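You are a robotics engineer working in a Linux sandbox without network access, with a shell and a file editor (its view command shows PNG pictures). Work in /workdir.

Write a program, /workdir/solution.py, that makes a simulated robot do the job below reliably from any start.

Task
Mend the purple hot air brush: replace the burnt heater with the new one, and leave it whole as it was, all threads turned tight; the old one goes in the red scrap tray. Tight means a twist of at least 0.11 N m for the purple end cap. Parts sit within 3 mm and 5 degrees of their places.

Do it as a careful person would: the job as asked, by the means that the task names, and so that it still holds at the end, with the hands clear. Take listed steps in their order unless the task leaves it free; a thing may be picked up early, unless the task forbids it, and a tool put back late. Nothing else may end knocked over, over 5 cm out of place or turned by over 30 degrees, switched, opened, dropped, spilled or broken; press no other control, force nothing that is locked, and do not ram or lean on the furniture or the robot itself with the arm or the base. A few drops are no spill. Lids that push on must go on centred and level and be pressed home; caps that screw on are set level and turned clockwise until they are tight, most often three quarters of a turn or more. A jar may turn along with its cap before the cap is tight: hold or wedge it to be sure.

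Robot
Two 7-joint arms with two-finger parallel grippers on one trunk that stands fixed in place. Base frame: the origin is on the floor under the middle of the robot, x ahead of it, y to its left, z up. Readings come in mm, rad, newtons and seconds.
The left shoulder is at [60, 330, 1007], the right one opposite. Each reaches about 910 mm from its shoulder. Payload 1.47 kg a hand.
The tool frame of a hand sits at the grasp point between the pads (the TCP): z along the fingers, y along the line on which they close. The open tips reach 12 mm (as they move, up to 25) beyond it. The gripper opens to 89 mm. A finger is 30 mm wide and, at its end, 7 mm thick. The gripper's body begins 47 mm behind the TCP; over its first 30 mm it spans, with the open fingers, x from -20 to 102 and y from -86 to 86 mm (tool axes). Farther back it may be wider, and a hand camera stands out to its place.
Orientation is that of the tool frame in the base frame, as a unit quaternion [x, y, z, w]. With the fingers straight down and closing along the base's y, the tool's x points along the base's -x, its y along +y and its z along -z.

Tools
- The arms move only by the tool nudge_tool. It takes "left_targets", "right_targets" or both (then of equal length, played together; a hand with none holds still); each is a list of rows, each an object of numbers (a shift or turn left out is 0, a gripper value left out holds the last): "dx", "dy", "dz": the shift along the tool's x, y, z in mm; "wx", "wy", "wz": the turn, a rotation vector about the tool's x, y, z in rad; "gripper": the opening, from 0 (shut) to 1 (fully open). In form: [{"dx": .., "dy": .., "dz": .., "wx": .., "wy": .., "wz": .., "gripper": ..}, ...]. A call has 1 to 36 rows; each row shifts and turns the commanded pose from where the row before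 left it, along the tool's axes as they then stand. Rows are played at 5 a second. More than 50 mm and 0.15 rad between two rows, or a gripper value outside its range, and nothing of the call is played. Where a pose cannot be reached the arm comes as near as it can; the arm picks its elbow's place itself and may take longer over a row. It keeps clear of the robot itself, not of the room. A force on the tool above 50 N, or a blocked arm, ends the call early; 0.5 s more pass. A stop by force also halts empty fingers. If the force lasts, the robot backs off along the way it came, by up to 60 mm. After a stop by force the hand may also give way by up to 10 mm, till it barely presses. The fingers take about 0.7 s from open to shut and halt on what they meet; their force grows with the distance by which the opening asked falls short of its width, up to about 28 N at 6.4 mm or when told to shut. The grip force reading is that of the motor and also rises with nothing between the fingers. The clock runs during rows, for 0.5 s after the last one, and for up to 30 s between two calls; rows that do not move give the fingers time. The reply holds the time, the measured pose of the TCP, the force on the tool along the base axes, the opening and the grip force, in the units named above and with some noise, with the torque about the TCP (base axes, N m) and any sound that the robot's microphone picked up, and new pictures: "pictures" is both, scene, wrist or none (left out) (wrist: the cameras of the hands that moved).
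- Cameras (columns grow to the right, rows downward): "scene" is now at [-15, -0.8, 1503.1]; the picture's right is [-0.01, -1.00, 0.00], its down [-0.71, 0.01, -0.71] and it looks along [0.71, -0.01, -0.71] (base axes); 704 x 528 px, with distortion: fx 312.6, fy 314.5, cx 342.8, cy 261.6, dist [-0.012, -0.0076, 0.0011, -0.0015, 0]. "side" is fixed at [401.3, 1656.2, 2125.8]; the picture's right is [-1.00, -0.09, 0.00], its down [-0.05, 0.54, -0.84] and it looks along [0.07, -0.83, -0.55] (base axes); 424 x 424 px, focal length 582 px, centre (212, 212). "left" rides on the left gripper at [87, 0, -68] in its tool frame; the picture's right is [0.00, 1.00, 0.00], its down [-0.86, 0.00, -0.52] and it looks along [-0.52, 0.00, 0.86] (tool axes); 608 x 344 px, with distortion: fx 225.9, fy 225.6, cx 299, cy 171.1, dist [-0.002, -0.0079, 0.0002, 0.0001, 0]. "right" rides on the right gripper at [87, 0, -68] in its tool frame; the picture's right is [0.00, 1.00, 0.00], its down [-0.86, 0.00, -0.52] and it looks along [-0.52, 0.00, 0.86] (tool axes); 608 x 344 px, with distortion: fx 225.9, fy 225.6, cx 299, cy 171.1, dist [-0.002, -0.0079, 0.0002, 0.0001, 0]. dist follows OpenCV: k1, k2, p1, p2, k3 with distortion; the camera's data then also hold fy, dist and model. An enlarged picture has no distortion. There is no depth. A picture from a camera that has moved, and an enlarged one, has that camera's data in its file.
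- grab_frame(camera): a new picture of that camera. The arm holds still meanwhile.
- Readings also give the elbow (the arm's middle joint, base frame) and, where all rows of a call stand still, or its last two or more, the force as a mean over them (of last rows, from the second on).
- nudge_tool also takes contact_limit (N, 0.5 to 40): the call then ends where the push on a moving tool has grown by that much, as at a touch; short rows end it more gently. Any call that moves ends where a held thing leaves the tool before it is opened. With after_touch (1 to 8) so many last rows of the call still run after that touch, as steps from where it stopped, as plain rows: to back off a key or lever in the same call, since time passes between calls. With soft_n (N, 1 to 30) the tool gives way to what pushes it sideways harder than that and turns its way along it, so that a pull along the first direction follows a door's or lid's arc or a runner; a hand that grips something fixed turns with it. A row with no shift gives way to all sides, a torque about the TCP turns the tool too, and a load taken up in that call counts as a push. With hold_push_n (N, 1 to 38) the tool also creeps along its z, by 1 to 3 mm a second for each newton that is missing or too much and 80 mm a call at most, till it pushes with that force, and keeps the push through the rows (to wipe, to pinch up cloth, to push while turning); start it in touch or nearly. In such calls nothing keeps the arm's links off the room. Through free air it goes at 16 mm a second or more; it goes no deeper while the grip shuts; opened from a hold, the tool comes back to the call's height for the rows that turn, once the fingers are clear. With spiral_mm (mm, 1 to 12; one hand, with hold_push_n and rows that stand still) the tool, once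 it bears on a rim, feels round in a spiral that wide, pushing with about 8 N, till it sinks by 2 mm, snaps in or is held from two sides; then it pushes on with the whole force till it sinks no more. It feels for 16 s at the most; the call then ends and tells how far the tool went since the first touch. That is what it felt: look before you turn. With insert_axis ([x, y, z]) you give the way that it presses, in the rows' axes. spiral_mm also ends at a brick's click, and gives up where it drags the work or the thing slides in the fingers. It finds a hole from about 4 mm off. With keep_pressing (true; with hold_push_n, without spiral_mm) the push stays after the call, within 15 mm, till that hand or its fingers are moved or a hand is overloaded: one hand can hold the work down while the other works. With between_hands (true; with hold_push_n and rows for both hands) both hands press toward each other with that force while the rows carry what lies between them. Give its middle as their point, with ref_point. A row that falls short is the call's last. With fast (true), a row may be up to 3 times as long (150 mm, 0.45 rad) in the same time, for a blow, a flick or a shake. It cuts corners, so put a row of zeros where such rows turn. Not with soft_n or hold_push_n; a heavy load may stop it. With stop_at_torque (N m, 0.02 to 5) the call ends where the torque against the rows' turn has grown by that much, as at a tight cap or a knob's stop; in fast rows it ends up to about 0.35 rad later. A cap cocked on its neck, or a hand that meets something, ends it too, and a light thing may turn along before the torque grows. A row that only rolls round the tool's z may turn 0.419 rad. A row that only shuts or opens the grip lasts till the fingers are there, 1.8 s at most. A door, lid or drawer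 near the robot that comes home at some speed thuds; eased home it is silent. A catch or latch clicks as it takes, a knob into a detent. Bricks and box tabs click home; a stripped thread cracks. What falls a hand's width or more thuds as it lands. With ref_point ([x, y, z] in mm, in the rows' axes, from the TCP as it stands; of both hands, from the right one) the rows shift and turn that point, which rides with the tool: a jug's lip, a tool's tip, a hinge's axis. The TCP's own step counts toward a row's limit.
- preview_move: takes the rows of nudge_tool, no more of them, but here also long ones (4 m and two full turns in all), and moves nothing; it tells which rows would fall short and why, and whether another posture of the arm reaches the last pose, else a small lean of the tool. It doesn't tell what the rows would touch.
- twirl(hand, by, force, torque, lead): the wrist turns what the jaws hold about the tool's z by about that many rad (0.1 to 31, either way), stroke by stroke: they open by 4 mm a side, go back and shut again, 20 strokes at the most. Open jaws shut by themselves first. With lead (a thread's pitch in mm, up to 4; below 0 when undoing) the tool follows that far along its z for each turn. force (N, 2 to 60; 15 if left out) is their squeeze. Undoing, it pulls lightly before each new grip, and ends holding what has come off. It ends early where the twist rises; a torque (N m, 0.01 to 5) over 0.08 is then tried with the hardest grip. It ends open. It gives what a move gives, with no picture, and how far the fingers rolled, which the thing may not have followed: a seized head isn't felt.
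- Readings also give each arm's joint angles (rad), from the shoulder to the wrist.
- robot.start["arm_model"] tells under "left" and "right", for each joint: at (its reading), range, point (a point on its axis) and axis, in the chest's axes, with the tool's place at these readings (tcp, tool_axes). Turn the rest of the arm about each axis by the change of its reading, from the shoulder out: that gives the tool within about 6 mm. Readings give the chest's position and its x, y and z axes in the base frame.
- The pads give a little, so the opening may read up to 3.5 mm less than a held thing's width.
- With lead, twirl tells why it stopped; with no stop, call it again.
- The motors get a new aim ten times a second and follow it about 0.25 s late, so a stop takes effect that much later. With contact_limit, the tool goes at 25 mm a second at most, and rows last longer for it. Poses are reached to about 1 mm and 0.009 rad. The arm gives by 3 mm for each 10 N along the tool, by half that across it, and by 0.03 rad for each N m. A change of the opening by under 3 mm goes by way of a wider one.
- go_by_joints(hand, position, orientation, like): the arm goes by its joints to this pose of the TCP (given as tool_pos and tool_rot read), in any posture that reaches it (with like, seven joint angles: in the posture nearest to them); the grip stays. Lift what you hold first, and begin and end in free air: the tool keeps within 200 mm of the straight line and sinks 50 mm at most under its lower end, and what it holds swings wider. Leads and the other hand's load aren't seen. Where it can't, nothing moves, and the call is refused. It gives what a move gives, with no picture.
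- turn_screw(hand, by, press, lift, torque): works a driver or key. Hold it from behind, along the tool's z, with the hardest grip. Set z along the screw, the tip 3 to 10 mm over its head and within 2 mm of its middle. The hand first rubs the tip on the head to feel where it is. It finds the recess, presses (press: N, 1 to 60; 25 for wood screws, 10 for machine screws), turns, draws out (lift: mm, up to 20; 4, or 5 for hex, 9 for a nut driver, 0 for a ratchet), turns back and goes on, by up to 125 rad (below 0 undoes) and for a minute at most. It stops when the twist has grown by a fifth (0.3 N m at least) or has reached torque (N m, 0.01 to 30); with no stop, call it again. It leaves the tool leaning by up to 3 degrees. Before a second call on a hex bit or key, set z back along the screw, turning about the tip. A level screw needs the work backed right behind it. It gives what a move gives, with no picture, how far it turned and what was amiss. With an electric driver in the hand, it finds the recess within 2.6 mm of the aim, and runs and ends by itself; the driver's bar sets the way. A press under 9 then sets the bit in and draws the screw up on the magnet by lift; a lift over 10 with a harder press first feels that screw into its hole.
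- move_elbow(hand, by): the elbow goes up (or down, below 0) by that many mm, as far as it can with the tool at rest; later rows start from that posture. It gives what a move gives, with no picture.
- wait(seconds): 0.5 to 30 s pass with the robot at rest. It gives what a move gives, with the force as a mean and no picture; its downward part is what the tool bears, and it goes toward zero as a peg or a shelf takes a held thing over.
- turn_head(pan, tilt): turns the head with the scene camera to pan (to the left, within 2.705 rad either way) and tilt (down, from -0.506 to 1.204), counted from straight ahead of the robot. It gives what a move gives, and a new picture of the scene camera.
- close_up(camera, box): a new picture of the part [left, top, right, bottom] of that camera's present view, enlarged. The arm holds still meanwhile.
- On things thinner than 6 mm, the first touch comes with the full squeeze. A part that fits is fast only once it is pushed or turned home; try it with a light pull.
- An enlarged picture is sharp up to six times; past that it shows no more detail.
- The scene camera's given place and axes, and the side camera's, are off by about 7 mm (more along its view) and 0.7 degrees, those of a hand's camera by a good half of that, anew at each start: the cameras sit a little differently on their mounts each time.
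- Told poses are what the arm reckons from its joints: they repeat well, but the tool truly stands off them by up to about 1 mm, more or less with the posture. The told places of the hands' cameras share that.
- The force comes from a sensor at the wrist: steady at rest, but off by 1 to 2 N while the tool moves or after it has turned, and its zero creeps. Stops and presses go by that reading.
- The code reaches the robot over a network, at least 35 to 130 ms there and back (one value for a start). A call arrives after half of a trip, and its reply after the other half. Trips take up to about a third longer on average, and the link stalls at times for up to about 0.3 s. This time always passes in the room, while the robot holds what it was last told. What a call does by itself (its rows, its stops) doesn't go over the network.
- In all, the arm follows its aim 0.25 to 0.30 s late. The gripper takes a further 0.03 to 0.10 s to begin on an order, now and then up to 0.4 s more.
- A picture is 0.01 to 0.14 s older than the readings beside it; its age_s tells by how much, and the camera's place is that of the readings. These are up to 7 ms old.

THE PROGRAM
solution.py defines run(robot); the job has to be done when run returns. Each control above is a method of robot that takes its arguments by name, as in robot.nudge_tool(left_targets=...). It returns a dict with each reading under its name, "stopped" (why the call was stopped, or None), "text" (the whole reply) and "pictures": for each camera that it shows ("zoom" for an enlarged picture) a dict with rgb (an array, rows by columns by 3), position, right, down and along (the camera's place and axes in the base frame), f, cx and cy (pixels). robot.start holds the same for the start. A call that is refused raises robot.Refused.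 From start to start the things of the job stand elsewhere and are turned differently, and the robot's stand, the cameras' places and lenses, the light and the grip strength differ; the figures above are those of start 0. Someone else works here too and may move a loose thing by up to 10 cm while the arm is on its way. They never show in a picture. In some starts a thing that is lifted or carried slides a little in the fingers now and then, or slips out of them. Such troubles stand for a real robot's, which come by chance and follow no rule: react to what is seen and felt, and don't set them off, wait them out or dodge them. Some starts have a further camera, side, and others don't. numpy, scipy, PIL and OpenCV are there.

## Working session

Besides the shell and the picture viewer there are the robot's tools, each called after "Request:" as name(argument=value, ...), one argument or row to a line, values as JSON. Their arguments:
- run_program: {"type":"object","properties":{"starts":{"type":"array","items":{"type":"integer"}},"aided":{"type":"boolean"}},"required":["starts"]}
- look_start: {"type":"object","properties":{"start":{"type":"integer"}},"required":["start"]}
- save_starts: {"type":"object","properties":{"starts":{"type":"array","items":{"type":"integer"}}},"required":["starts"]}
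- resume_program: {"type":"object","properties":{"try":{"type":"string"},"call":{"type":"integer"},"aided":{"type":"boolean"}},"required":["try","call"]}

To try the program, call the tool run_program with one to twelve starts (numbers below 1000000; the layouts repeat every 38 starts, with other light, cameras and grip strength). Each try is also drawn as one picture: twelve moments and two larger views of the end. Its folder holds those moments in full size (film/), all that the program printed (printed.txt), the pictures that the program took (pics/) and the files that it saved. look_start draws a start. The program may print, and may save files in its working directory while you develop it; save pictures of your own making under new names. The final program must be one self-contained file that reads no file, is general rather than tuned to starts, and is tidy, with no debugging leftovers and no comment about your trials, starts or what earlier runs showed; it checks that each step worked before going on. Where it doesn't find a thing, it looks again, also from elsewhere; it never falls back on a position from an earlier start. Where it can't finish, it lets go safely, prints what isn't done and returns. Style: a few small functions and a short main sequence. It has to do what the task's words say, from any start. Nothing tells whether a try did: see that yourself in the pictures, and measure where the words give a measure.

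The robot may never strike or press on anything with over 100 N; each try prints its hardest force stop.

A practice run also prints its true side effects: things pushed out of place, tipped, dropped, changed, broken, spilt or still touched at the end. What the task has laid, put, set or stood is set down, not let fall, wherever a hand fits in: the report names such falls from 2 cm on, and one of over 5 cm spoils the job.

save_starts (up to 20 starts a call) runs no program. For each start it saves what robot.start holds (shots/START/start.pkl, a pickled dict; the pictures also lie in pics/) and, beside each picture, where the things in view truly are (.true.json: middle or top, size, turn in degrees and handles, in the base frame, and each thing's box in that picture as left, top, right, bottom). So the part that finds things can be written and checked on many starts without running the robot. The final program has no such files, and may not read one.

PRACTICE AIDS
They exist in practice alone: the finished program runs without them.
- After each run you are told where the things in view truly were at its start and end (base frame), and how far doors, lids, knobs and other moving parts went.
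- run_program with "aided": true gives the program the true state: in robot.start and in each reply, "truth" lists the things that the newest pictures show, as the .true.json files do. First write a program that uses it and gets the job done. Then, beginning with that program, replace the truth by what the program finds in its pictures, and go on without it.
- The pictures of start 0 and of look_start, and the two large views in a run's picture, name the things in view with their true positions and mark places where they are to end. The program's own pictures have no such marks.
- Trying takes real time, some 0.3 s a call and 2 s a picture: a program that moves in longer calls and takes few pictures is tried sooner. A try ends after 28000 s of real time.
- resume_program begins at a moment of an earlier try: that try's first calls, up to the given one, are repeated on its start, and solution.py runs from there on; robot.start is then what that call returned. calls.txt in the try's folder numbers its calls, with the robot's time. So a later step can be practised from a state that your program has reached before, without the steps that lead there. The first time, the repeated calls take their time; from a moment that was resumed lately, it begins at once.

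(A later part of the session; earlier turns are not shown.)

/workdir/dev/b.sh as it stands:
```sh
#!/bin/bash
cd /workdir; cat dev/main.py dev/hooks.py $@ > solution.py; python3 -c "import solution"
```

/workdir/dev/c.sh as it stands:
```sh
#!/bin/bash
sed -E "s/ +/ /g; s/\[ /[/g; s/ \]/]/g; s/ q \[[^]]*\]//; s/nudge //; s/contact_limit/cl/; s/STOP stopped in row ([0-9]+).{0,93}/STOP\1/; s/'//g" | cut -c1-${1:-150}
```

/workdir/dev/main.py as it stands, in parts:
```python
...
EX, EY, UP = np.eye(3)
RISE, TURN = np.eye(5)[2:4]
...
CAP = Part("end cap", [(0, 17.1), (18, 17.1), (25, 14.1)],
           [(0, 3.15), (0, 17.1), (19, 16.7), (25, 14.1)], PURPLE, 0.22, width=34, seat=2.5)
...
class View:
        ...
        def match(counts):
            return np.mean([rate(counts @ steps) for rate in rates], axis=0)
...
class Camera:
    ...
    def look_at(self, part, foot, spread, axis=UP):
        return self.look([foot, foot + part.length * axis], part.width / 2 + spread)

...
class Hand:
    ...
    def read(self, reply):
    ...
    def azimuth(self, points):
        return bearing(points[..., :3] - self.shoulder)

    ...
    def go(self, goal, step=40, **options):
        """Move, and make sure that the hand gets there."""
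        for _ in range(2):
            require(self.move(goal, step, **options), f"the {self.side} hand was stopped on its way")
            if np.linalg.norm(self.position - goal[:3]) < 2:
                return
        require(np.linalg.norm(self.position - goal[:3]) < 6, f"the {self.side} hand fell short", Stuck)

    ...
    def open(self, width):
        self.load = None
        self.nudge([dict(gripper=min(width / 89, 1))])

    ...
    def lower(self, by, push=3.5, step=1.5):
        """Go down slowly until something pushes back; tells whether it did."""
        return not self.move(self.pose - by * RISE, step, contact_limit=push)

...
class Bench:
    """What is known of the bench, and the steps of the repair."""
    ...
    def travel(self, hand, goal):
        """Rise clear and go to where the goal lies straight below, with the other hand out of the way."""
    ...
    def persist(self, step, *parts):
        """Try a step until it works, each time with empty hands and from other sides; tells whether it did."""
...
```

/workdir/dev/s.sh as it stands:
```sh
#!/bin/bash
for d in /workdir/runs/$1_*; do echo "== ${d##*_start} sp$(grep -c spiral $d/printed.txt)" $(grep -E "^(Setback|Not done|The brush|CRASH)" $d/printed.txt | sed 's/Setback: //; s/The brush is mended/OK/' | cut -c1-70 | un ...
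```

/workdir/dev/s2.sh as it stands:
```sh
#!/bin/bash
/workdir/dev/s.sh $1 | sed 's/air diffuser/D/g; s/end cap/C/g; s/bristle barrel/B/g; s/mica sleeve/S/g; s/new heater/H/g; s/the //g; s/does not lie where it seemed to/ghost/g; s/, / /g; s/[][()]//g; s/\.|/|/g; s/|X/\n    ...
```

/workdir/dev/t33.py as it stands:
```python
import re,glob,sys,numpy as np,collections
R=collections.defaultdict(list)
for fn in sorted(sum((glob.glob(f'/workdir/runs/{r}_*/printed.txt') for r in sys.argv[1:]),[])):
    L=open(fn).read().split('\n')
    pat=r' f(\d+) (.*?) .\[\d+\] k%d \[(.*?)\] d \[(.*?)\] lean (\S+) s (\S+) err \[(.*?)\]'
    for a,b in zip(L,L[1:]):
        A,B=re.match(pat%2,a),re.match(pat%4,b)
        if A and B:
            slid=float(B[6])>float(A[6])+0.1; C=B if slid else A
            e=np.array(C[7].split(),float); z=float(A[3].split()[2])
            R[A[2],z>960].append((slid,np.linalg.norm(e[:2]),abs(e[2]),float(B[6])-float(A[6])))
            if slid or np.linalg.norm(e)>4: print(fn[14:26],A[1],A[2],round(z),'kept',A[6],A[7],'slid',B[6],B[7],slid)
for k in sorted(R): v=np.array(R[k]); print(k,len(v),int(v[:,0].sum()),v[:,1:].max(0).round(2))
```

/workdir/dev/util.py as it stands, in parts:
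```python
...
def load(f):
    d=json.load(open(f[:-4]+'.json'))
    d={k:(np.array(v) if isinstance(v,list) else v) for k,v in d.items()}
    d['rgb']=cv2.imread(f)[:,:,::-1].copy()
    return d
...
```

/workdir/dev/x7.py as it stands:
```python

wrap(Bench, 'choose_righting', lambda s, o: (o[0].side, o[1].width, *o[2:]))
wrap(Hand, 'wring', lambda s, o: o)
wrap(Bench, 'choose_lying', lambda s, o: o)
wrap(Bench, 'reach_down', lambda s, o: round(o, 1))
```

```bash
cd /workdir; ls runs | tail -4; cmp dev/main.py dev/main_v12.py && echo same; wc -l dev/main.py solution.py; diff dev/main_v11.py dev/main.py
```

```text
043_start594
043_start595
043_start596
043_start597
same
  1146 dev/main.py
  1204 solution.py
  2350 total
258,260c258,261
<     """Fit the part either way round, on the mat or the table before it; two views also tell if it lies aslant."""
<     middles, axes = [foot + part.length / 2 * axis], [UP, -UP] if part.squat else [UP]
<     freedoms = [shift(EX, 1, 6), shift(EY, 1, 6)]
---
>     """Fit the part either way round, level or propped up at one end, on the mat or the table before it."""
>     middle = foot + part.length / 2 * axis
>     rests = [(UP, 0), (-UP, 0)] if part.squat else [(UP, 0)]  # its axis, and by how much that raises its middle
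>     freedoms, ray = [shift(EX, 1, 6), shift(EY, 1, 6)], middle - views[0].eye
262,264c263,266
<         slopes = (0, -0.15, 0.15, -0.3, 0.3) if len(views) > 1 else (0,)
<         axes = [unit(axis * (way, way, 0) + (part.taper + slope) * UP) for way in (1, -1) for slope in slopes]
<         freedoms = [shift(axis, 2, 14), shift(np.cross(UP, axis), 1.5, 14), lean(part, 2, 10)]
---
>         slopes = np.linspace(-0.45, 0.45, 7) if len(views) > 1 else [0] if part.squat else [-0.35, 0, 0.35]
>         rests = [(unit(axis * (way, way, 0) + (part.taper + slope) * UP), abs(slope) * part.length / 2.5)
>                  for way in (1, -1) for slope in slopes]
>         freedoms = [shift(unit(axis * (1, 1, 0)), 2, 14), shift(np.cross(UP, axis), 1.5, 14), lean(part, 2, 10)]
265a268
>         rests = [(axis, 0) for axis, _ in rests]
267,271c270,273
<     elif middles[0][0] < mat[0, 0]:
<         ray = middles[0] - views[0].eye
<         middles.append(middles[0] + (TABLE - MAT) * ray / ray[2])
<     return max((fit(part, middle - part.length / 2 * axis, axis, views, freedoms, UP)
<                 for middle, axis in itertools.product(middles, axes)), key=lambda found: found[2])
---
>     elif middle[0] < mat[0, 0]:
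>         rests += [(axis, rise + TABLE - MAT) for axis, rise in rests]
>     return max((fit(part, middle + rise * ray / ray[2] - part.length / 2 * axis, axis, views, freedoms, UP)
>                 for axis, rise in rests), key=lambda found: found[2])
432a435,440
>     def hides(self, point):
>         """Whether a finger stands between the hand's camera and the point."""
>         x, y, z = np.linspace(EYE, (point - self.position) @ self.axes).T
>         outward = abs(y) - self.width / 2
>         return ((abs(x) < 15) & (z < 12) & (outward > 0) & (outward < 14 - 0.6 * z)).any()
> 
729a738
>                        and not hand.hides(foot + part.length / 2 * axis)
798a808,812
>     def rise(self, hand):
>         start = self.above(hand, hand.pose)
>         if start[2] > hand.pose[2]:
>             require(hand.move(start, 15), f"the {hand.side} hand cannot rise")
> 
803,805c817,820
<         start = self.above(hand, hand.pose)
<         if start[2] > hand.pose[2]:
<             require(hand.move(start, 15), f"the {hand.side} hand cannot rise")
---
>         self.rise(hand)
>         if hand.load and self.on_rod(hand.foot):
>             hand.check_load()  # a part that has slid down would catch on the rod
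>             self.rise(hand)
```

Request:
run_program(
  starts=[580,582,584,586,588,609,611,618,619,621,628,629],
  aided=true,
)

```text
start 580: the program ran to its end; ended at 1014 s after 530 calls; force stops 0; side effects: none; picture: runs/044_start580/film.png
truly, at the start (base frame, mm): bristle barrel middle [520.0, 90.0, 924.0], turned -90.0 degrees; new heater middle [363.0, -8.0, 759.0], turned -73.0 degrees; purple end cap middle [520.0, 90.0, 987.0], turned -90.0 degrees; scrap top [625.0, -130.0, 766.0], turned -90.0 degrees
truly, at the end (base frame, mm): bristle barrel middle [521.0, 91.0, 931.0], turned -91.0 degrees; new heater middle [521.0, 90.0, 919.0], turned 174.0 degrees; purple end cap middle [522.0, 90.0, 994.0], turned 22.0 degrees; burnt heater middle [624.0, -130.0, 804.0], turned 175.0 degrees; scrap top [625.0, -130.0, 766.0], turned -90.0 degrees; brush leaflet middle [618.0, -470.0, 883.0], turned -103.0 degrees

start 582: the program ran to its end; ended at 740 s after 409 calls; force stops 0; side effects: none; picture: runs/044_start582/film.png
truly, at the start (base frame, mm): bristle barrel middle [620.0, 190.0, 924.0], turned -90.0 degrees; new heater middle [546.0, -1.0, 800.0], turned 136.0 degrees; purple end cap middle [620.0, 190.0, 987.0], turned -90.0 degrees; scrap top [665.0, 10.0, 766.0], turned -140.0 degrees
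truly, at the end (base frame, mm): bristle barrel middle [621.0, 190.0, 931.0], turned -91.0 degrees; new heater middle [621.0, 190.0, 919.0], turned 135.0 degrees; purple end cap middle [621.0, 190.0, 993.0], turned 29.0 degrees; burnt heater middle [673.0, 12.0, 804.0], turned -90.0 degrees; scrap top [665.0, 10.0, 766.0], turned -140.0 degrees

start 584: the program ran to its end; ended at 760 s after 420 calls; force stops 0; side effects: none; picture: runs/044_start584/film.png
truly, at the start (base frame, mm): bristle barrel middle [520.0, 40.0, 924.0], turned -90.0 degrees; new heater middle [515.0, -35.0, 800.0], turned -158.0 degrees; purple end cap middle [520.0, 40.0, 987.0], turned -90.0 degrees; scrap top [625.0, -180.0, 766.0], turned -90.0 degrees; purple brush handle middle [519.0, 40.0, 872.0], turned -90.0 degrees
truly, at the end (base frame, mm): bristle barrel middle [521.0, 41.0, 931.0], turned -91.0 degrees; new heater middle [521.0, 41.0, 919.0], turned 146.0 degrees; purple end cap middle [521.0, 41.0, 993.0], turned 27.0 degrees; burnt heater middle [626.0, -180.0, 804.0], turned -170.0 degrees; scrap top [625.0, -180.0, 766.0], turned -90.0 degrees; brush leaflet middle [578.0, -563.0, 883.0], turned -83.0 degrees

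start 586: the program ran to its end; ended at 762 s after 421 calls; force stops 0; side effects: none; picture: runs/044_start586/film.png
truly, at the start (base frame, mm): bristle barrel middle [520.0, 90.0, 924.0], turned -90.0 degrees; new heater middle [544.0, 157.0, 800.0], turned 63.0 degrees; purple end cap middle [520.0, 90.0, 987.0], turned -90.0 degrees; scrap top [601.0, -35.0, 766.0], turned 151.0 degrees; purple brush handle middle [519.0, 90.0, 872.0], turned -90.0 degrees
truly, at the end (base frame, mm): bristle barrel middle [518.0, 90.0, 931.0], turned -89.0 degrees; new heater middle [519.0, 90.0, 919.0], turned 85.0 degrees; purple end cap middle [519.0, 90.0, 993.0], turned 27.0 degrees; burnt heater middle [604.0, -36.0, 804.0], turned -115.0 degrees; scrap top [600.0, -35.0, 766.0], turned 151.0 degrees; brush leaflet middle [576.0, -510.0, 883.0], turned -97.0 degrees

start 588: the program ran to its end; ended at 765 s after 415 calls; force stops 0; side effects: none; picture: runs/044_start588/film.png
truly, at the start (base frame, mm): bristle barrel middle [570.0, 90.0, 924.0], turned -90.0 degrees; new heater middle [589.0, 22.0, 800.0], turned -138.0 degrees; purple end cap middle [570.0, 90.0, 987.0], turned -90.0 degrees; scrap top [675.0, -130.0, 766.0], turned -90.0 degrees; purple brush handle middle [569.0, 90.0, 872.0], turned -90.0 degrees
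truly, at the end (base frame, mm): bristle barrel middle [570.0, 86.0, 931.0], turned -89.0 degrees; new heater middle [570.0, 87.0, 919.0], turned 131.0 degrees; purple end cap middle [570.0, 86.0, 993.0], turned 21.0 degrees; burnt heater middle [679.0, -129.0, 804.0], turned 160.0 degrees; scrap top [675.0, -130.0, 766.0], turned -90.0 degrees

start 609: the program ran to its end; ended at 767 s after 418 calls; force stops 0; side effects: none; picture: runs/044_start609/film.png
truly, at the start (base frame, mm): bristle barrel middle [620.0, 140.0, 924.0], turned -90.0 degrees; new heater middle [557.0, 11.0, 800.0], turned 168.0 degrees; purple end cap middle [620.0, 140.0, 987.0], turned -90.0 degrees; scrap top [725.0, -80.0, 766.0], turned -90.0 degrees
truly, at the end (base frame, mm): bristle barrel middle [620.0, 141.0, 931.0], turned -90.0 degrees; new heater middle [620.0, 141.0, 919.0], turned 166.0 degrees; purple end cap middle [620.0, 141.0, 993.0], turned 22.0 degrees; burnt heater middle [725.0, -78.0, 804.0], turned 170.0 degrees; scrap top [725.0, -80.0, 766.0], turned -90.0 degrees; brush leaflet middle [665.0, -446.0, 883.0], turned -71.0 degrees

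start 611: the program ran to its end; ended at 763 s after 423 calls; force stops 0; side effects: none; picture: runs/044_start611/film.png
truly, at the start (base frame, mm): bristle barrel middle [620.0, 40.0, 924.0], turned -90.0 degrees; new heater middle [604.0, -32.0, 800.0], turned -106.0 degrees; purple end cap middle [620.0, 40.0, 987.0], turned -90.0 degrees; scrap top [725.0, -180.0, 766.0], turned -90.0 degrees
truly, at the end (base frame, mm): bristle barrel middle [617.0, 40.0, 931.0], turned -90.0 degrees; new heater middle [618.0, 40.0, 919.0], turned -152.0 degrees; purple end cap middle [617.0, 40.0, 993.0], turned 21.0 degrees; burnt heater middle [727.0, -184.0, 804.0], turned -165.0 degrees; scrap top [724.0, -180.0, 766.0], turned -90.0 degrees

start 618: the program ran to its end; ended at 834 s after 470 calls; force stops 0; side effects: none; picture: runs/044_start618/film.png
truly, at the start (base frame, mm): bristle barrel middle [520.0, 90.0, 924.0], turned -90.0 degrees; new heater middle [363.0, -8.0, 759.0], turned -73.0 degrees; purple end cap middle [520.0, 90.0, 987.0], turned -90.0 degrees; scrap top [625.0, -130.0, 766.0], turned -90.0 degrees
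truly, at the end (base frame, mm): bristle barrel middle [521.0, 90.0, 931.0], turned -90.0 degrees; new heater middle [521.0, 90.0, 919.0], turned 169.0 degrees; purple end cap middle [521.0, 91.0, 993.0], turned 21.0 degrees; burnt heater middle [626.0, -130.0, 804.0], turned 155.0 degrees; scrap top [625.0, -130.0, 766.0], turned -90.0 degrees; brush leaflet middle [618.0, -470.0, 883.0], turned -103.0 degrees

start 619: the program ran to its end; ended at 797 s after 425 calls; force stops 0; side effects: none; picture: runs/044_start619/film.png
truly, at the start (base frame, mm): bristle barrel middle [670.0, 190.0, 924.0], turned -90.0 degrees; new heater middle [667.0, 258.0, 800.0], turned -45.0 degrees; purple end cap middle [670.0, 190.0, 987.0], turned -90.0 degrees; scrap top [775.0, -30.0, 766.0], turned -90.0 degrees
truly, at the end (base frame, mm): bristle barrel middle [670.0, 193.0, 931.0], turned -92.0 degrees; new heater middle [670.0, 192.0, 919.0], turned -6.0 degrees; purple end cap middle [671.0, 194.0, 994.0], turned 22.0 degrees; burnt heater middle [782.0, -24.0, 804.0], turned -165.0 degrees; scrap top [775.0, -30.0, 766.0], turned -90.0 degrees

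start 621: the program ran to its end; ended at 775 s after 426 calls; force stops 0; side effects: none; picture: runs/044_start621/film.png
truly, at the start (base frame, mm): bristle barrel middle [670.0, 90.0, 924.0], turned -90.0 degrees; new heater middle [717.0, 37.0, 800.0], turned -121.0 degrees; purple end cap middle [670.0, 90.0, 987.0], turned -90.0 degrees; scrap top [687.0, -125.0, 766.0], turned 131.0 degrees
truly, at the end (base frame, mm): bristle barrel middle [671.0, 91.0, 931.0], turned -90.0 degrees; new heater middle [670.0, 90.0, 919.0], turned 162.0 degrees; purple end cap middle [671.0, 90.0, 993.0], turned 30.0 degrees; burnt heater middle [692.0, -120.0, 804.0], turned -155.0 degrees; scrap top [687.0, -125.0, 766.0], turned 131.0 degrees

start 628: the program ran to its end; ended at 763 s after 426 calls; force stops 0; side effects: none; picture: runs/044_start628/film.png
truly, at the start (base frame, mm): bristle barrel middle [520.0, -10.0, 924.0], turned -90.0 degrees; new heater middle [457.0, -59.0, 800.0], turned 36.0 degrees; purple end cap middle [520.0, -10.0, 987.0], turned -90.0 degrees; scrap top [454.0, -220.0, 766.0], turned 20.0 degrees; purple brush handle middle [519.0, -10.0, 872.0], turned -90.0 degrees
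truly, at the end (base frame, mm): bristle barrel middle [520.0, -11.0, 931.0], turned -90.0 degrees; new heater middle [520.0, -10.0, 919.0], turned 56.0 degrees; purple end cap middle [520.0, -10.0, 993.0], turned 21.0 degrees; burnt heater middle [460.0, -221.0, 804.0], turned -100.0 degrees; scrap top [454.0, -220.0, 766.0], turned 20.0 degrees; red scrap tray middle [454.0, -220.0, 777.0], turned 20.0 degrees; wooden linen sorter middle [575.0, 485.0, 766.0], turned -90.0 degrees

start 629: the program ran to its end; ended at 750 s after 413 calls; force stops 0; side effects: none; picture: runs/044_start629/film.png
truly, at the start (base frame, mm): bristle barrel middle [620.0, 140.0, 924.0], turned -90.0 degrees; new heater middle [533.0, 17.0, 800.0], turned 41.0 degrees; purple end cap middle [620.0, 140.0, 987.0], turned -90.0 degrees; scrap top [725.0, -80.0, 766.0], turned -90.0 degrees; purple brush handle middle [619.0, 140.0, 872.0], turned -90.0 degrees
truly, at the end (base frame, mm): bristle barrel middle [620.0, 138.0, 931.0], turned -91.0 degrees; new heater middle [620.0, 139.0, 919.0], turned 41.0 degrees; purple end cap middle [620.0, 139.0, 993.0], turned 28.0 degrees; burnt heater middle [724.0, -79.0, 804.0], turned 175.0 degrees; scrap top [725.0, -80.0, 766.0], turned -90.0 degrees
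```

```bash
cd /workdir; dev/s2.sh 044; python3 dev/t33.py 044 | grep start
```

```text
== 580 sp4 B does not go onto rod|OK|
== 582 sp0 OK|
== 584 sp0 OK|
== 586 sp0 OK|
== 588 sp0 OK|
== 609 sp0 OK|
== 611 sp0 OK|
== 618 sp0 OK|
== 619 sp0 OK|
== 621 sp0 OK|
== 628 sp0 OK|
== 629 sp0 OK|
044_start580 97 end cap 866 kept 0.25 -4.   3.5 -4.4 slid 0.49  0.   0.3 -0.2 True
044_start580 103 bristle barrel 868 kept 0.25  2.2 -0.9  6.1 slid 0.35  0.1  0.5 -0.3 False
044_start580 148 bristle barrel 1008 kept 0.24  2.3 -1.   5.3 slid 0.30  1.  -0.1 -1.3 False
044_start580 150 bristle barrel 895 kept 0.30  2.4 -2.4  5.7 slid 0.45  4.5 -1.7  2.2 True
044_start580 152 bristle barrel 882 kept 0.43  4.8 -2.3  1.8 slid 0.49  4.  -1.9  1.3 False
044_start580 154 bristle barrel 882 kept 0.44  4.4 -2.6  2.  slid 0.46  5.7 -3.2  4.9 False
044_start580 156 bristle barrel 882 kept 0.46  3.8 -2.7  1.9 slid 0.46  6.1 -3.7  4.8 False
044_start580 158 bristle barrel 882 kept 0.40  3.  -3.   1.1 slid 0.43  2.4 -2.5  0.6 False
044_start580 160 bristle barrel 1007 kept 0.27  3.5 -3.2  1.2 slid 0.32  1.1 -1.2  1.1 False
044_start580 162 bristle barrel 867 kept 0.32  4.  -3.1  1.4 slid 0.40  0.1 -0.6 -0.2 False
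044_start618 87 new heater 867 kept 0.22 -0.1  0.6  0.2 slid 0.50  0.1  0.6 -1.  True
044_start619 44 burnt heater 928 kept 0.56  0.9 -0.4  0.4 slid 0.69  0.4 -0.2  1.1 True
```

```bash
cd /workdir; n=$(grep -n "does not go onto" runs/044_start580/printed.txt | cut -d: -f1); sed -n "$((n-46)),$((n+1))p" runs/044_start580/printed.txt | dev/c.sh 150; cat > dev/t34.py <<'E'
import re,glob,sys,numpy as np,collections
R=[]
for fn in sorted(glob.glob('/workdir/runs/0[34]*/printed.txt')):
    L=open(fn).read().split('\n')
    pat=r' f(\d+) (.*?) .\[\d+\] k%d \[(.*?)\] d \[(.*?)\] lean (\S+) s (\S+) err \[(.*?)\]'
    for a,b in zip(L,L[1:]):
        A,B=re.match(pat%2,a),re.match(pat%4,b)
        if A and B:
            R.append((A[2],float(A[6]),float(B[6]),*(np.linalg.norm(np.array(C[7].split(),float)) for C in (A,B)),float(B[5])))
for name in sorted({r[0] for r in R}):
    v=np.array([r[1:] for r in R if r[0]==name]); k,s,ek,es,ln=v.T
    print(name,len(v),'kept median',np.median(k).round(2))
    for tag,use in (('+.1',s>k+.1),('x1.2',s>1.2*k),('x1.1+.03',s>1.1*k+.03),('+.05',s>k+.05)):
        e=np.where(use,es,ek)
        print('   %-9s used %3d  better %3d  worse %3d  missed %3d'%(tag,use.sum(),(use&(es<ek-2)).sum(),(use&(es>ek+2)).sum(),(~use&(es<ek-2)).sum()), 'lean>4 though kept fine',(use&(ln>4)&(ek<2.5)).sum())
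E
python3 dev/t34.py
```

```text
 m[654.1] l n18 [520.5 89. 1051.2 32.2 -0.1] F [0.4 0.5 -0.1] Tz 0.01 w 79.6 
 f145 rods thread l[93, 94] k3 [521.8 89.8 979.] d [0.1 -0.1 -1.7] lean 0.0 s 0.54 
 r choose_grasp (left, array([626.1, 318.8, 842. , -27.5, 20.]))
 m[655.5] l n1 [520.6 89. 1051.1 32.2 -0.1] F [0.7 0.3 0.] Tz 0.01 w 62.4 
 m[658.9] l n10 [626.3 317.4 907.1 -27.3 20.] F [-0.3 0. 0.1] Tz 0.0 w 62.4 
 f146 bristle barrel l[95] k2 [626. 318.5 762.] d [-0.1 -0.4 0.] lean 0.0 s 0.35 err [0. 0.5 0.] tilt 0 yaw -88.0
 m[660.6] l n1 {cl: 6} [626.3 318.6 907.2 -27.4 20.] F [-0.3 0. 0.1] Tz 0.01 w 62.4 
 m[664.6] l n17 {cl: 6} [626. 318.4 842. -27.5 19.7] F [-0.1 0. 0.1] Tz 0.0 w 62.4 
 f147 bristle barrel l[96] k2 [625.4 318.7 762.] d [-0.6 0.2 0.] lean 0.0 s 0.35 err [-0.6 0.7 0.] tilt 0 yaw -88.0
 m[666.4] l n1 [626.1 318.5 842.4 -27.5 19.9] F [0.1 0. 0.1] Tz 0.0 w 47.2 
 m[668.0] l n5 {cl: 12} [626.1 318.2 851. -27.5 19.9] F [-0.2 0. -0.7] Tz 0.0 w 47.2 
 m[668.8] l n1 {cl: 12} [626. 318.3 850.5 -27.5 19.7] F [0.1 -0.1 -0.6] Tz 0.0 w 47.2 
 r lift True
S[668.8] thread []
 m[670.8] l n7 [625.5 318.5 949. -27.3 20.1] F [0.1 -0.2 -0.4] Tz 0.0 w 47.2 
 m[674.6] l n6 [580.8 138.4 1066.4 -42.4 15.4] F [0.2 0.2 0.] Tz 0.0 w 47.2 
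 m[675.9] l n3 [521.3 89.7 1088.7 -27.6 20.] F [-0.2 0.3 -0.7] Tz 0.0 w 47.2 
 f148 bristle barrel l[97] k2 [522.4 88.9 1008.3] d [1.6 -0.9 0.] lean 0.0 s 0.24 err [2.3 -1. 5.3] tilt 1 yaw -88.0
 f149 bristle barrel l[97] k4 [524.9 87.8 1001.9] d [4.1 -2. 11.6] lean 4.9 s 0.30 err [1. -0.1 -1.3] tilt 1 yaw -88.0
 m[677.0] l n1 [520.6 91. 1088.4 -27.7 19.8] F [0. 0.2 -0.5] Tz -0.01 w 47.2 
 m[678.4] l n4 {cl: 5} [520.9 90.5 1075.4 -27.7 19.8] F [0. -0.3 -0.7] Tz 0.02 w 47.2 
 m[686.1] l n36 {cl: 4} [520.4 90.6 1002.4 -27.2 19.8] F [0. 0. -0.5] Tz 0.0 w 47.2 
 m[689.9] l n26 {cl: 4} [520.4 90.3 975.1 -27.4 19.7] F [0.5 -0.2 -0.7] Tz 0.0 w 47.2 STOP16 
 f150 bristle barrel l[98] k2 [521.3 88.6 894.7] d [0.1 -1.2 -0.] lean 0.0 s 0.30 err [2.4 -2.4 5.7] tilt 1 yaw -87.0
 f151 bristle barrel l[98] k4 [527.3 87.3 891.4] d [6.2 -2.5 14.7] lean 5.1 s 0.45 err [4.5 -1.7 2.2] tilt 1 yaw -87.0
 m[692.9] l n14 {cl: 8} [521.2 90.5 965.7 -27.4 19.8] F [0.1 -0.4 0.6] Tz 0.02 w 47.2 STOP10 
 f152 bristle barrel l[99] k2 [527.7 86.7 882.] d [-0.3 -0.2 -0.] lean 0.0 s 0.43 err [4.8 -2.3 1.8] tilt 0 yaw -87.0
 f153 bristle barrel l[99] k4 [526.4 87.4 881.4] d [-3. 1.2 17.3] lean 0.7 s 0.49 err [4. -1.9 1.3] tilt 0 yaw -87.0
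 m[694.0] l n1 [520.1 91. 967.2 -27.2 19.8] F [0.1 -0.1 -0.6] Tz 0.0 w 47.2 
 m[711.4] l n3 {hold_push_n: 8, spiral_mm: 5} [518.5 90.4 965.5 -31.2 20.6] F [-0.9 -4.6 7.8] Tz -0.03 w 47.2 [the left tool went since the first touc
 m[712.2] l n1 [518.3 91. 965.8 -31.1 20.4] F [2.5 -2.3 1.4] Tz 0.0 w 47.2 
 m[713.6] l n9 {cl: 8} [518.2 91.5 965.8 -31.1 20.4] F [0.4 -0.3 0.9] Tz -0.01 w 47.2 STOP4i 
 f154 bristle barrel l[100] k2 [525.5 86.8 882.2] d [0.3 -0.3 0.] lean 0.0 s 0.44 err [4.4 -2.6 2.] tilt 1 yaw -91.0
 f155 bristle barrel l[100] k4 [525.5 87.1 885.] d [-1.2 0.9 20.8] lean 1.8 s 0.46 err [5.7 -3.2 4.9] tilt 1 yaw -91.0
 m[714.7] l n1 [518.2 91.6 966.5 -30.9 20.3] F [2.8 -0.5 -1.9] Tz 0.0 w 47.2 
 m[732.0] l n3 {hold_push_n: 8, spiral_mm: 5} [518.4 90.3 965.8 -34.1 19.7] F [0.4 -3.2 6.7] Tz -0.02 w 47.2 [the left tool went since the first touch
 m[732.8] l n1 [518.7 90.9 965.9 -33.8 19.3] F [0.9 -1.6 1.3] Tz -0.02 w 47.2 
 m[734.2] l n9 {cl: 8} [518.7 90.9 965.8 -33.9 19.4] F [0.2 -0.5 1.1] Tz 0.01 w 47.2 STOP4i 
 f156 bristle barrel l[101] k2 [524.2 87.1 882.1] d [-0.6 0.2 -0.] lean 0.0 s 0.46 err [3.8 -2.7 1.9] tilt 1 yaw -94.0
 f157 bristle barrel l[101] k4 [525.9 86.4 884.9] d [-0. 0.4 20.7] lean 0.7 s 0.46 err [6.1 -3.7 4.8] tilt 1 yaw -94.0
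 m[735.3] l n1 [518.7 91. 967.1 -33.8 19.3] F [0. 0. -0.3] Tz 0.0 w 47.2 
 m[752.7] l n3 {hold_push_n: 8, spiral_mm: 5} [517.2 86.3 965.7 -38.2 20.1] F [4.6 -1.5 6.7] Tz -0.04 w 47.2 [the left tool went since the first touch
 m[753.5] l n1 [518.3 87.4 966. -37.9 19.6] F [2.9 0.6 1.5] Tz -0.02 w 47.2 
 m[755.0] l n9 {cl: 8} [518.1 87.8 966. -37.9 19.6] F [2.2 0.4 -0.6] Tz -0.01 w 47.2 STOP5i 
 f158 bristle barrel l[102] k2 [523.3 83.4 882.3] d [-0.3 -0. -0.] lean 0.0 s 0.40 err [3. -3. 1.1] tilt 1 yaw -98.0
 f159 bristle barrel l[102] k4 [522.2 84.2 881.7] d [-2.6 1.8 17.4] lean 0.7 s 0.43 err [2.4 -2.5 0.6] tilt 1 yaw -98.0
Setback: the bristle barrel does not go onto the rod.
 m[757.9] l n10 {cl: 6} [516.4 87.1 974.3 -37.8 19.] F [0.4 -0.2 -0.8] Tz 0.0 w 47.2 
air diffuser 251 kept median 0.56
   +.1       used  11  better   6  worse   2  missed   5 lean>4 though kept fine 0
   x1.2      used  13  better   7  worse   3  missed   4 lean>4 though kept fine 0
   x1.1+.03  used  19  better   9  worse   3  missed   2 lean>4 though kept fine 0
   +.05      used  32  better  10  worse   3  missed   1 lean>4 though kept fine 0
bristle barrel 306 kept median 0.36
   +.1       used  13  better   6  worse   2  missed  10 lean>4 though kept fine 1
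   x1.2      used  30  better  14  worse   6  missed   2 lean>4 though kept fine 2
   x1.1+.03  used  31  better  13  worse   6  missed   3 lean>4 though kept fine 2
   +.05      used  35  better  12  worse   7  missed   4 lean>4 though kept fine 3
burnt heater 129 kept median 0.56
   +.1       used  11  better   0  worse   0  missed   0 lean>4 though kept fine 0
   x1.2      used  14  better   0  worse   0  missed   0 lean>4 though kept fine 0
   x1.1+.03  used  21  better   0  worse   0  missed   0 lean>4 though kept fine 0
   +.05      used  36  better   0  worse   1  missed   0 lean>4 though kept fine 0
end cap 239 kept median 0.5
   +.1       used  17  better   7  worse   0  missed   0 lean>4 though kept fine 2
   x1.2      used  19  better   7  worse   1  missed   0 lean>4 though kept fine 2
   x1.1+.03  used  21  better   7  worse   1  missed   0 lean>4 though kept fine 2
   +.05      used  31  better   7  worse   1  missed   0 lean>4 though kept fine 2
mica sleeve 275 kept median 0.48
   +.1       used  14  better   2  worse   3  missed   2 lean>4 though kept fine 2
   x1.2      used  18  better   4  worse   3  missed   0 lean>4 though kept fine 2
   x1.1+.03  used  19  better   4  worse   3  missed   0 lean>4 though kept fine 2
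   +.05      used  25  better   4  worse   3  missed   0 lean>4 though kept fine 3
new heater 127 kept median 0.45
   +.1       used   9  better   6  worse   0  missed   3 lean>4 though kept fine 0
   x1.2      used  11  better   6  worse   0  missed   3 lean>4 though kept fine 1
   x1.1+.03  used  14  better   8  worse   0  missed   1 lean>4 though kept fine 1
   +.05      used  19  better   8  worse   1  missed   1 lean>4 though kept fine 2
```

```bash
cd /workdir; cp dev/main.py solution.py; python3 -c "import solution"; grep -nE "truth|open\(['\"]|pickle|print\(|TODO|debug|earlier" solution.py; python3 - <<'E'
import ast,re
s=open('/workdir/solution.py').read(); t=ast.parse(s)
names=[n.name for n in ast.walk(t) if isinstance(n,(ast.FunctionDef,ast.ClassDef))]
names+=[x.id for n in t.body if isinstance(n,ast.Assign) for tg in n.targets for x in ast.walk(tg) if isinstance(x,ast.Name)]
names+=[(a.asname or a.name) for n in t.body if isinstance(n,(ast.Import,ast.ImportFrom)) for a in n.names]
print('unused',[n for n in names if len(re.findall(r'\b'+n+r'\b',s))<2])
print('longest',sorted(((n.end_lineno-n.lineno+1,n.name) for n in ast.walk(t) if isinstance(n,ast.FunctionDef)),reverse=True)[:5])
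E
```

```text
1127:                print(f"Setback: {reason}.")
1146:    print("Not done: " + "; ".join(describe(*step) for step in steps) + "." if steps else "The brush is mended.")
unused []
longest [(24, 'route'), (23, 'outline'), (21, 'stand_up'), (20, 'move'), (19, 'righting_grips')]
```

Request:
run_program(
  starts=[28,29,30,31,32,33,34,35,36,37],
)

```text
start 28: the program ran to its end; ended at 873 s after 477 calls; force stops 0; side effects: none; picture: runs/045_start28/film.png
truly, at the start (base frame, mm): bristle barrel middle [670.0, 140.0, 924.0], turned -90.0 degrees; new heater middle [526.0, 174.0, 760.0], turned 86.0 degrees; purple end cap middle [670.0, 140.0, 987.0], turned -90.0 degrees; scrap top [775.0, -80.0, 766.0], turned -90.0 degrees
truly, at the end (base frame, mm): bristle barrel middle [670.0, 140.0, 931.0], turned -88.0 degrees; new heater middle [670.0, 140.0, 919.0], turned 143.0 degrees; purple end cap middle [670.0, 141.0, 993.0], turned 22.0 degrees; burnt heater middle [776.0, -85.0, 804.0], turned -170.0 degrees; scrap top [775.0, -80.0, 766.0], turned -90.0 degrees
The brush is mended.

start 29: the program ran to its end; ended at 742 s after 414 calls; force stops 0; side effects: none; picture: runs/045_start29/film.png
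truly, at the start (base frame, mm): bristle barrel middle [620.0, 140.0, 924.0], turned -90.0 degrees; new heater middle [706.0, 176.0, 800.0], turned 39.0 degrees; purple end cap middle [620.0, 140.0, 987.0], turned -90.0 degrees; scrap top [725.0, -80.0, 766.0], turned -90.0 degrees
truly, at the end (base frame, mm): bristle barrel middle [620.0, 141.0, 931.0], turned -90.0 degrees; new heater middle [620.0, 141.0, 919.0], turned 98.0 degrees; purple end cap middle [620.0, 141.0, 993.0], turned 24.0 degrees; burnt heater middle [728.0, -76.0, 804.0], turned 175.0 degrees; scrap top [725.0, -80.0, 766.0], turned -90.0 degrees
The brush is mended.

start 30: the program ran to its end; ended at 788 s after 424 calls; force stops 0; side effects: none; picture: runs/045_start30/film.png
truly, at the start (base frame, mm): bristle barrel middle [570.0, 90.0, 924.0], turned -90.0 degrees; new heater middle [535.0, 0.0, 800.0], turned 165.0 degrees; purple end cap middle [570.0, 90.0, 987.0], turned -90.0 degrees; scrap top [675.0, -130.0, 766.0], turned -90.0 degrees; purple brush handle middle [569.0, 90.0, 872.0], turned -90.0 degrees
truly, at the end (base frame, mm): bristle barrel middle [569.0, 88.0, 931.0], turned -92.0 degrees; new heater middle [570.0, 89.0, 919.0], turned 153.0 degrees; purple end cap middle [570.0, 88.0, 993.0], turned 22.0 degrees; burnt heater middle [678.0, -133.0, 804.0], turned 170.0 degrees; scrap top [675.0, -130.0, 766.0], turned -90.0 degrees; brush leaflet middle [583.0, -477.0, 883.0], turned -80.0 degrees
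The brush is mended.

start 31: the program ran to its end; ended at 780 s after 421 calls; force stops 0; side effects: none; picture: runs/045_start31/film.png
truly, at the start (base frame, mm): bristle barrel middle [670.0, 190.0, 924.0], turned -90.0 degrees; new heater middle [668.0, 270.0, 800.0], turned 78.0 degrees; purple end cap middle [670.0, 190.0, 987.0], turned -90.0 degrees; scrap top [667.0, -4.0, 766.0], turned -93.0 degrees
truly, at the end (base frame, mm): bristle barrel middle [669.0, 190.0, 931.0], turned -91.0 degrees; new heater middle [669.0, 190.0, 919.0], turned 95.0 degrees; purple end cap middle [669.0, 190.0, 993.0], turned 29.0 degrees; burnt heater middle [676.0, -2.0, 804.0], turned -145.0 degrees; scrap top [667.0, -4.0, 766.0], turned -93.0 degrees
The brush is mended.

start 32: the program ran to its end; ended at 788 s after 442 calls; force stops 0; side effects: none; picture: runs/045_start32/film.png
truly, at the start (base frame, mm): bristle barrel middle [570.0, 40.0, 924.0], turned -90.0 degrees; new heater middle [466.0, -50.0, 788.0], turned 20.0 degrees; purple end cap middle [570.0, 40.0, 987.0], turned -90.0 degrees; scrap top [632.0, -114.0, 766.0], turned -144.0 degrees
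truly, at the end (base frame, mm): bristle barrel middle [570.0, 41.0, 931.0], turned -89.0 degrees; new heater middle [570.0, 41.0, 919.0], turned 20.0 degrees; purple end cap middle [571.0, 41.0, 993.0], turned 24.0 degrees; burnt heater middle [633.0, -114.0, 804.0], turned -120.0 degrees; scrap top [632.0, -114.0, 766.0], turned -144.0 degrees; brush leaflet middle [573.0, -511.0, 883.0], turned -81.0 degrees
Setback: the end cap is not where it should be.
The brush is mended.

start 33: the program ran to its end; ended at 777 s after 414 calls; force stops 0; side effects: none; picture: runs/045_start33/film.png
truly, at the start (base frame, mm): bristle barrel middle [670.0, 190.0, 924.0], turned -90.0 degrees; new heater middle [621.0, -25.0, 800.0], turned 81.0 degrees; purple end cap middle [670.0, 190.0, 987.0], turned -90.0 degrees; scrap top [775.0, -30.0, 766.0], turned -90.0 degrees
truly, at the end (base frame, mm): bristle barrel middle [670.0, 189.0, 931.0], turned -92.0 degrees; new heater middle [670.0, 190.0, 919.0], turned 81.0 degrees; purple end cap middle [670.0, 189.0, 993.0], turned 24.0 degrees; burnt heater middle [776.0, -30.0, 804.0], turned -170.0 degrees; scrap top [775.0, -30.0, 766.0], turned -90.0 degrees
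The brush is mended.

start 34: the program ran to its end; ended at 761 s after 422 calls; force stops 0; side effects: none; picture: runs/045_start34/film.png
truly, at the start (base frame, mm): bristle barrel middle [620.0, 90.0, 924.0], turned -90.0 degrees; new heater middle [599.0, -75.0, 800.0], turned 113.0 degrees; purple end cap middle [620.0, 90.0, 987.0], turned -90.0 degrees; scrap top [725.0, -130.0, 766.0], turned -90.0 degrees
truly, at the end (base frame, mm): bristle barrel middle [619.0, 89.0, 930.0], turned -91.0 degrees; new heater middle [620.0, 90.0, 919.0], turned 113.0 degrees; purple end cap middle [619.0, 89.0, 993.0], turned 23.0 degrees; burnt heater middle [728.0, -128.0, 804.0], turned 170.0 degrees; scrap top [725.0, -130.0, 766.0], turned -90.0 degrees
The brush is mended.

start 35: the program ran to its end; ended at 762 s after 420 calls; force stops 0; side effects: none; picture: runs/045_start35/film.png
truly, at the start (base frame, mm): bristle barrel middle [620.0, 140.0, 924.0], turned -90.0 degrees; new heater middle [548.0, 125.0, 800.0], turned -96.0 degrees; purple end cap middle [620.0, 140.0, 987.0], turned -90.0 degrees; scrap top [725.0, -80.0, 766.0], turned -90.0 degrees
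truly, at the end (base frame, mm): bristle barrel middle [619.0, 138.0, 931.0], turned -91.0 degrees; new heater middle [620.0, 139.0, 919.0], turned -97.0 degrees; purple end cap middle [620.0, 139.0, 993.0], turned 20.0 degrees; burnt heater middle [729.0, -80.0, 804.0], turned 170.0 degrees; scrap top [725.0, -80.0, 766.0], turned -90.0 degrees
The brush is mended.

start 36: the program ran to its end; ended at 755 s after 414 calls; force stops 0; side effects: none; picture: runs/045_start36/film.png
truly, at the start (base frame, mm): bristle barrel middle [620.0, 140.0, 924.0], turned -90.0 degrees; new heater middle [667.0, 39.0, 800.0], turned 116.0 degrees; purple end cap middle [620.0, 140.0, 987.0], turned -90.0 degrees; scrap top [725.0, -80.0, 766.0], turned -90.0 degrees
truly, at the end (base frame, mm): bristle barrel middle [621.0, 139.0, 931.0], turned -91.0 degrees; new heater middle [621.0, 140.0, 919.0], turned 116.0 degrees; purple end cap middle [621.0, 140.0, 993.0], turned 24.0 degrees; burnt heater middle [726.0, -82.0, 804.0], turned 175.0 degrees; scrap top [725.0, -80.0, 766.0], turned -90.0 degrees
The brush is mended.

start 37: the program ran to its end; ended at 774 s after 424 calls; force stops 0; side effects: none; picture: runs/045_start37/film.png
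truly, at the start (base frame, mm): bristle barrel middle [620.0, 40.0, 924.0], turned -90.0 degrees; new heater middle [621.0, -66.0, 800.0], turned -49.0 degrees; purple end cap middle [620.0, 40.0, 987.0], turned -90.0 degrees; scrap top [725.0, -180.0, 766.0], turned -90.0 degrees
truly, at the end (base frame, mm): bristle barrel middle [621.0, 42.0, 931.0], turned -90.0 degrees; new heater middle [621.0, 41.0, 919.0], turned -49.0 degrees; purple end cap middle [622.0, 42.0, 993.0], turned 23.0 degrees; burnt heater middle [724.0, -175.0, 804.0], turned 170.0 degrees; scrap top [725.0, -180.0, 766.0], turned -90.0 degrees
The brush is mended.
```

```bash
cd /workdir; ls runs/045_start28 runs/045_start28/film | tr '\n' ' '; ls runs/045_start28/pics | tail -4; cd dev; cat > t35.py <<'E'
import pickle,glob,numpy as np
np.set_printoptions(precision=1,suppress=True,linewidth=200)
L=pickle.load(open('/workdir/runs/044_start584/log.pkl','rb')); last=None
for p in L['pics']:
    t=p['truth'].get('purple brush handle')
    if t and (last is None or abs(t['centre'][2]-last)>=1):
        last=t['centre'][2]; print(p['t'],t['centre'],t['tilt'])
print('--- relative to the handle: first and last picture showing both')
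for fn in sorted(glob.glob('/workdir/runs/044_*/log.pkl'))[:12]:
    L=pickle.load(open(fn,'rb')); out=[]
    for a,b in (('burnt heater','new heater'),('mica sleeve',)*2,('air diffuser',)*2,('bristle barrel',)*2,('purple end cap',)*2):
        def rel(n): 
            r=[np.subtract(p['truth'][n]['centre'],p['truth']['purple brush handle']['centre']) for p in L['pics'] if n in p['truth'] and 'purple brush handle' in p['truth']]
            return [x for x in r if np.hypot(*x[:2])<8 and x[2]<125]
        A,B=rel(a),rel(b); out.append(f"{b.split()[-1]} {A[0][2] if A else None}->{B[-1][2] if B else None}")
    print(fn[14:26],*out,sep=' | ')
E
python3 t35.py; grep -E "^S" ../runs/044_start584/printed.txt | grep -vE "set_down|search|thread" | tr '\n' ' '
```

```text
runs/045_start28: calls.txt film film.png pics printed.txt solution.py  runs/045_start28/film: 00_0s.png 01_35s.png 02_58s.png 03_106s.png 04_151s.png 05_214s.png 06_269s.png 07_372s.png 08_466s.png 09_645s.png 10_756s.png 11_873s.png 504_zoom.json
504_zoom.png
515_zoom.json
515_zoom.png
14.5 [519.0, 40.0, 872.0] 0
94.4 [519.0, 40.0, 873.0] 0
106.3 [519.0, 40.0, 874.0] 0
117.4 [519.0, 41.0, 875.0] 0
141.2 [519.0, 40.0, 876.0] 0
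342.8 [520.0, 40.0, 877.0] 0
545.3 [519.0, 40.0, 878.0] 0
742.1 [520.0, 41.0, 879.0] 1
--- relative to the handle: first and last picture showing both
044_start580 | heater 40.0->40.0 | sleeve 44.0->44.0 | diffuser 90.0->89.0 | barrel 52.0->52.0 | cap 115.0->115.0
044_start582 | heater 40.0->41.0 | sleeve 44.0->44.0 | diffuser 89.0->90.0 | barrel 52.0->52.0 | cap 115.0->115.0
044_start584 | heater 40.0->40.0 | sleeve 44.0->44.0 | diffuser 89.0->89.0 | barrel 52.0->51.0 | cap 115.0->114.0
044_start586 | heater 40.0->41.0 | sleeve 44.0->44.0 | diffuser 89.0->90.0 | barrel 52.0->52.0 | cap 115.0->115.0
044_start588 | heater 40.0->40.0 | sleeve 44.0->44.0 | diffuser 89.0->90.0 | barrel 52.0->52.0 | cap 115.0->114.0
044_start609 | heater 40.0->40.0 | sleeve 44.0->44.0 | diffuser 89.0->89.0 | barrel 52.0->52.0 | cap 115.0->114.0
044_start611 | heater 40.0->40.0 | sleeve 44.0->44.0 | diffuser 89.0->90.0 | barrel 52.0->52.0 | cap 115.0->114.0
044_start618 | heater 40.0->41.0 | sleeve 44.0->45.0 | diffuser 89.0->89.0 | barrel 52.0->52.0 | cap 115.0->115.0
044_start619 | heater 40.0->40.0 | sleeve 44.0->44.0 | diffuser 89.0->90.0 | barrel 52.0->52.0 | cap 115.0->114.0
044_start621 | heater 40.0->41.0 | sleeve 44.0->44.0 | diffuser 89.0->90.0 | barrel 52.0->52.0 | cap 115.0->115.0
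044_start628 | heater 40.0->41.0 | sleeve 44.0->45.0 | diffuser 90.0->89.0 | barrel 52.0->52.0 | cap 115.0->115.0
044_start629 | heater 40.0->40.0 | sleeve 44.0->44.0 | diffuser 90.0->90.0 | barrel 52.0->52.0 | cap 115.0->114.0
S[8.2] survey [] S[73.1] take_off ['end cap'] S[73.1] unscrew_cap [] S[164.9] take_off ['bristle barrel'] S[215.0] take_off ['air diffuser'] S[259.5] take_off ['mica sleeve'] S[306.6] scrap ['burnt heater'] S[367.4] put_on ['new heater'] S[437.2] put_on ['mica sleeve'] S[500.1] put_on ['air diffuser'] S[555.2] put_on ['bristle barrel'] S[622.8] put_on ['end cap'] S[671.6] tighten_cap [] 
```

```bash
cd /workdir; sed -n '/unscrew_cap/,/set_down/p' runs/044_start584/printed.txt | grep -E "contact_limit': 6" | dev/c.sh 110 | tail -7; cat > dev/x10.py <<'E'

def _run(robot):
    b = Bench(robot); b.persist(b.survey)
    hand = b.main
    def show(tag):
        t = b.head.look_at(CAP, b.rod - 100 * UP, 150).picture['truth']
        print('Setback:', tag, NOW[0], {k[7:]: (v['centre'], v['tilt']) for k, v in t.items() if k.startswith('purple')})
    show('begin')
    b.persist(b.take_off, CAP); show('off'); b.persist(b.put_on, CAP); show('on')
    foot = b.feet[CAP]
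    pose = np.r_[foot + (CAP.length + 25 + 6) * UP, hand.azimuth(b.rod), 0]
    b.travel(hand, pose); hand.go(pose + 15 * RISE)
    hand.open(0); hand.go(pose, 4, contact_limit=5)
    for push in (2, 6, 10, 15, 20, 25, 32):
        r = hand.lower(30, push, 0.7)
        print('Setback: push', push, r, hand.position, hand.force)
        z = hand.position[2]
        hand.go(np.r_[pose[:2], z + 4, pose[3:]], 3); show('   ')
    hand.go(pose + 30 * RISE)
    robot.wait(seconds=30); show('later')
E
dev/b.sh dev/x7.py dev/x10.py
```

```text
 m[82.5] l n10 {cl: 6} [520.4 39.1 1007.5 -32.2 0.1] F [0.2 -0.2 0.2] Tz -0.01 w 50.1 
 m[93.2] l n10 {cl: 6} [520.4 39.2 1003.6 102.8 0.3] F [-0.5 0.3 0.1] Tz 0.02 w 33.9 STOP7i 
 m[105.3] l n10 {cl: 6} [519.5 41. 1006.4 102.8 0.] F [-0.8 0. -1.9] Tz -0.01 w 33.9 STOP8i 
 m[116.4] l n10 {cl: 6} [520.7 40.1 1007.7 103. -0.2] F [-0.6 0. -1.8] Tz 0.0 w 33.9 STOP7i 
 m[127.4] l n10 {cl: 6} [520.3 39.9 1008.6 102.7 -0.1] F [-0.2 0.2 0.] Tz 0.01 w 33.9 STOP7i 
 m[139.3] l n10 {cl: 6} [520.5 39.5 1016.5 103.1 -0.1] F [0.2 -0.2 -0.3] Tz 0.0 w 33.9 
 m[140.2] l n1 {cl: 6} [520.5 39.6 1019.8 103.1 -0.1] F [0. 0.2 -0.1] Tz 0.0 w 33.9 
```

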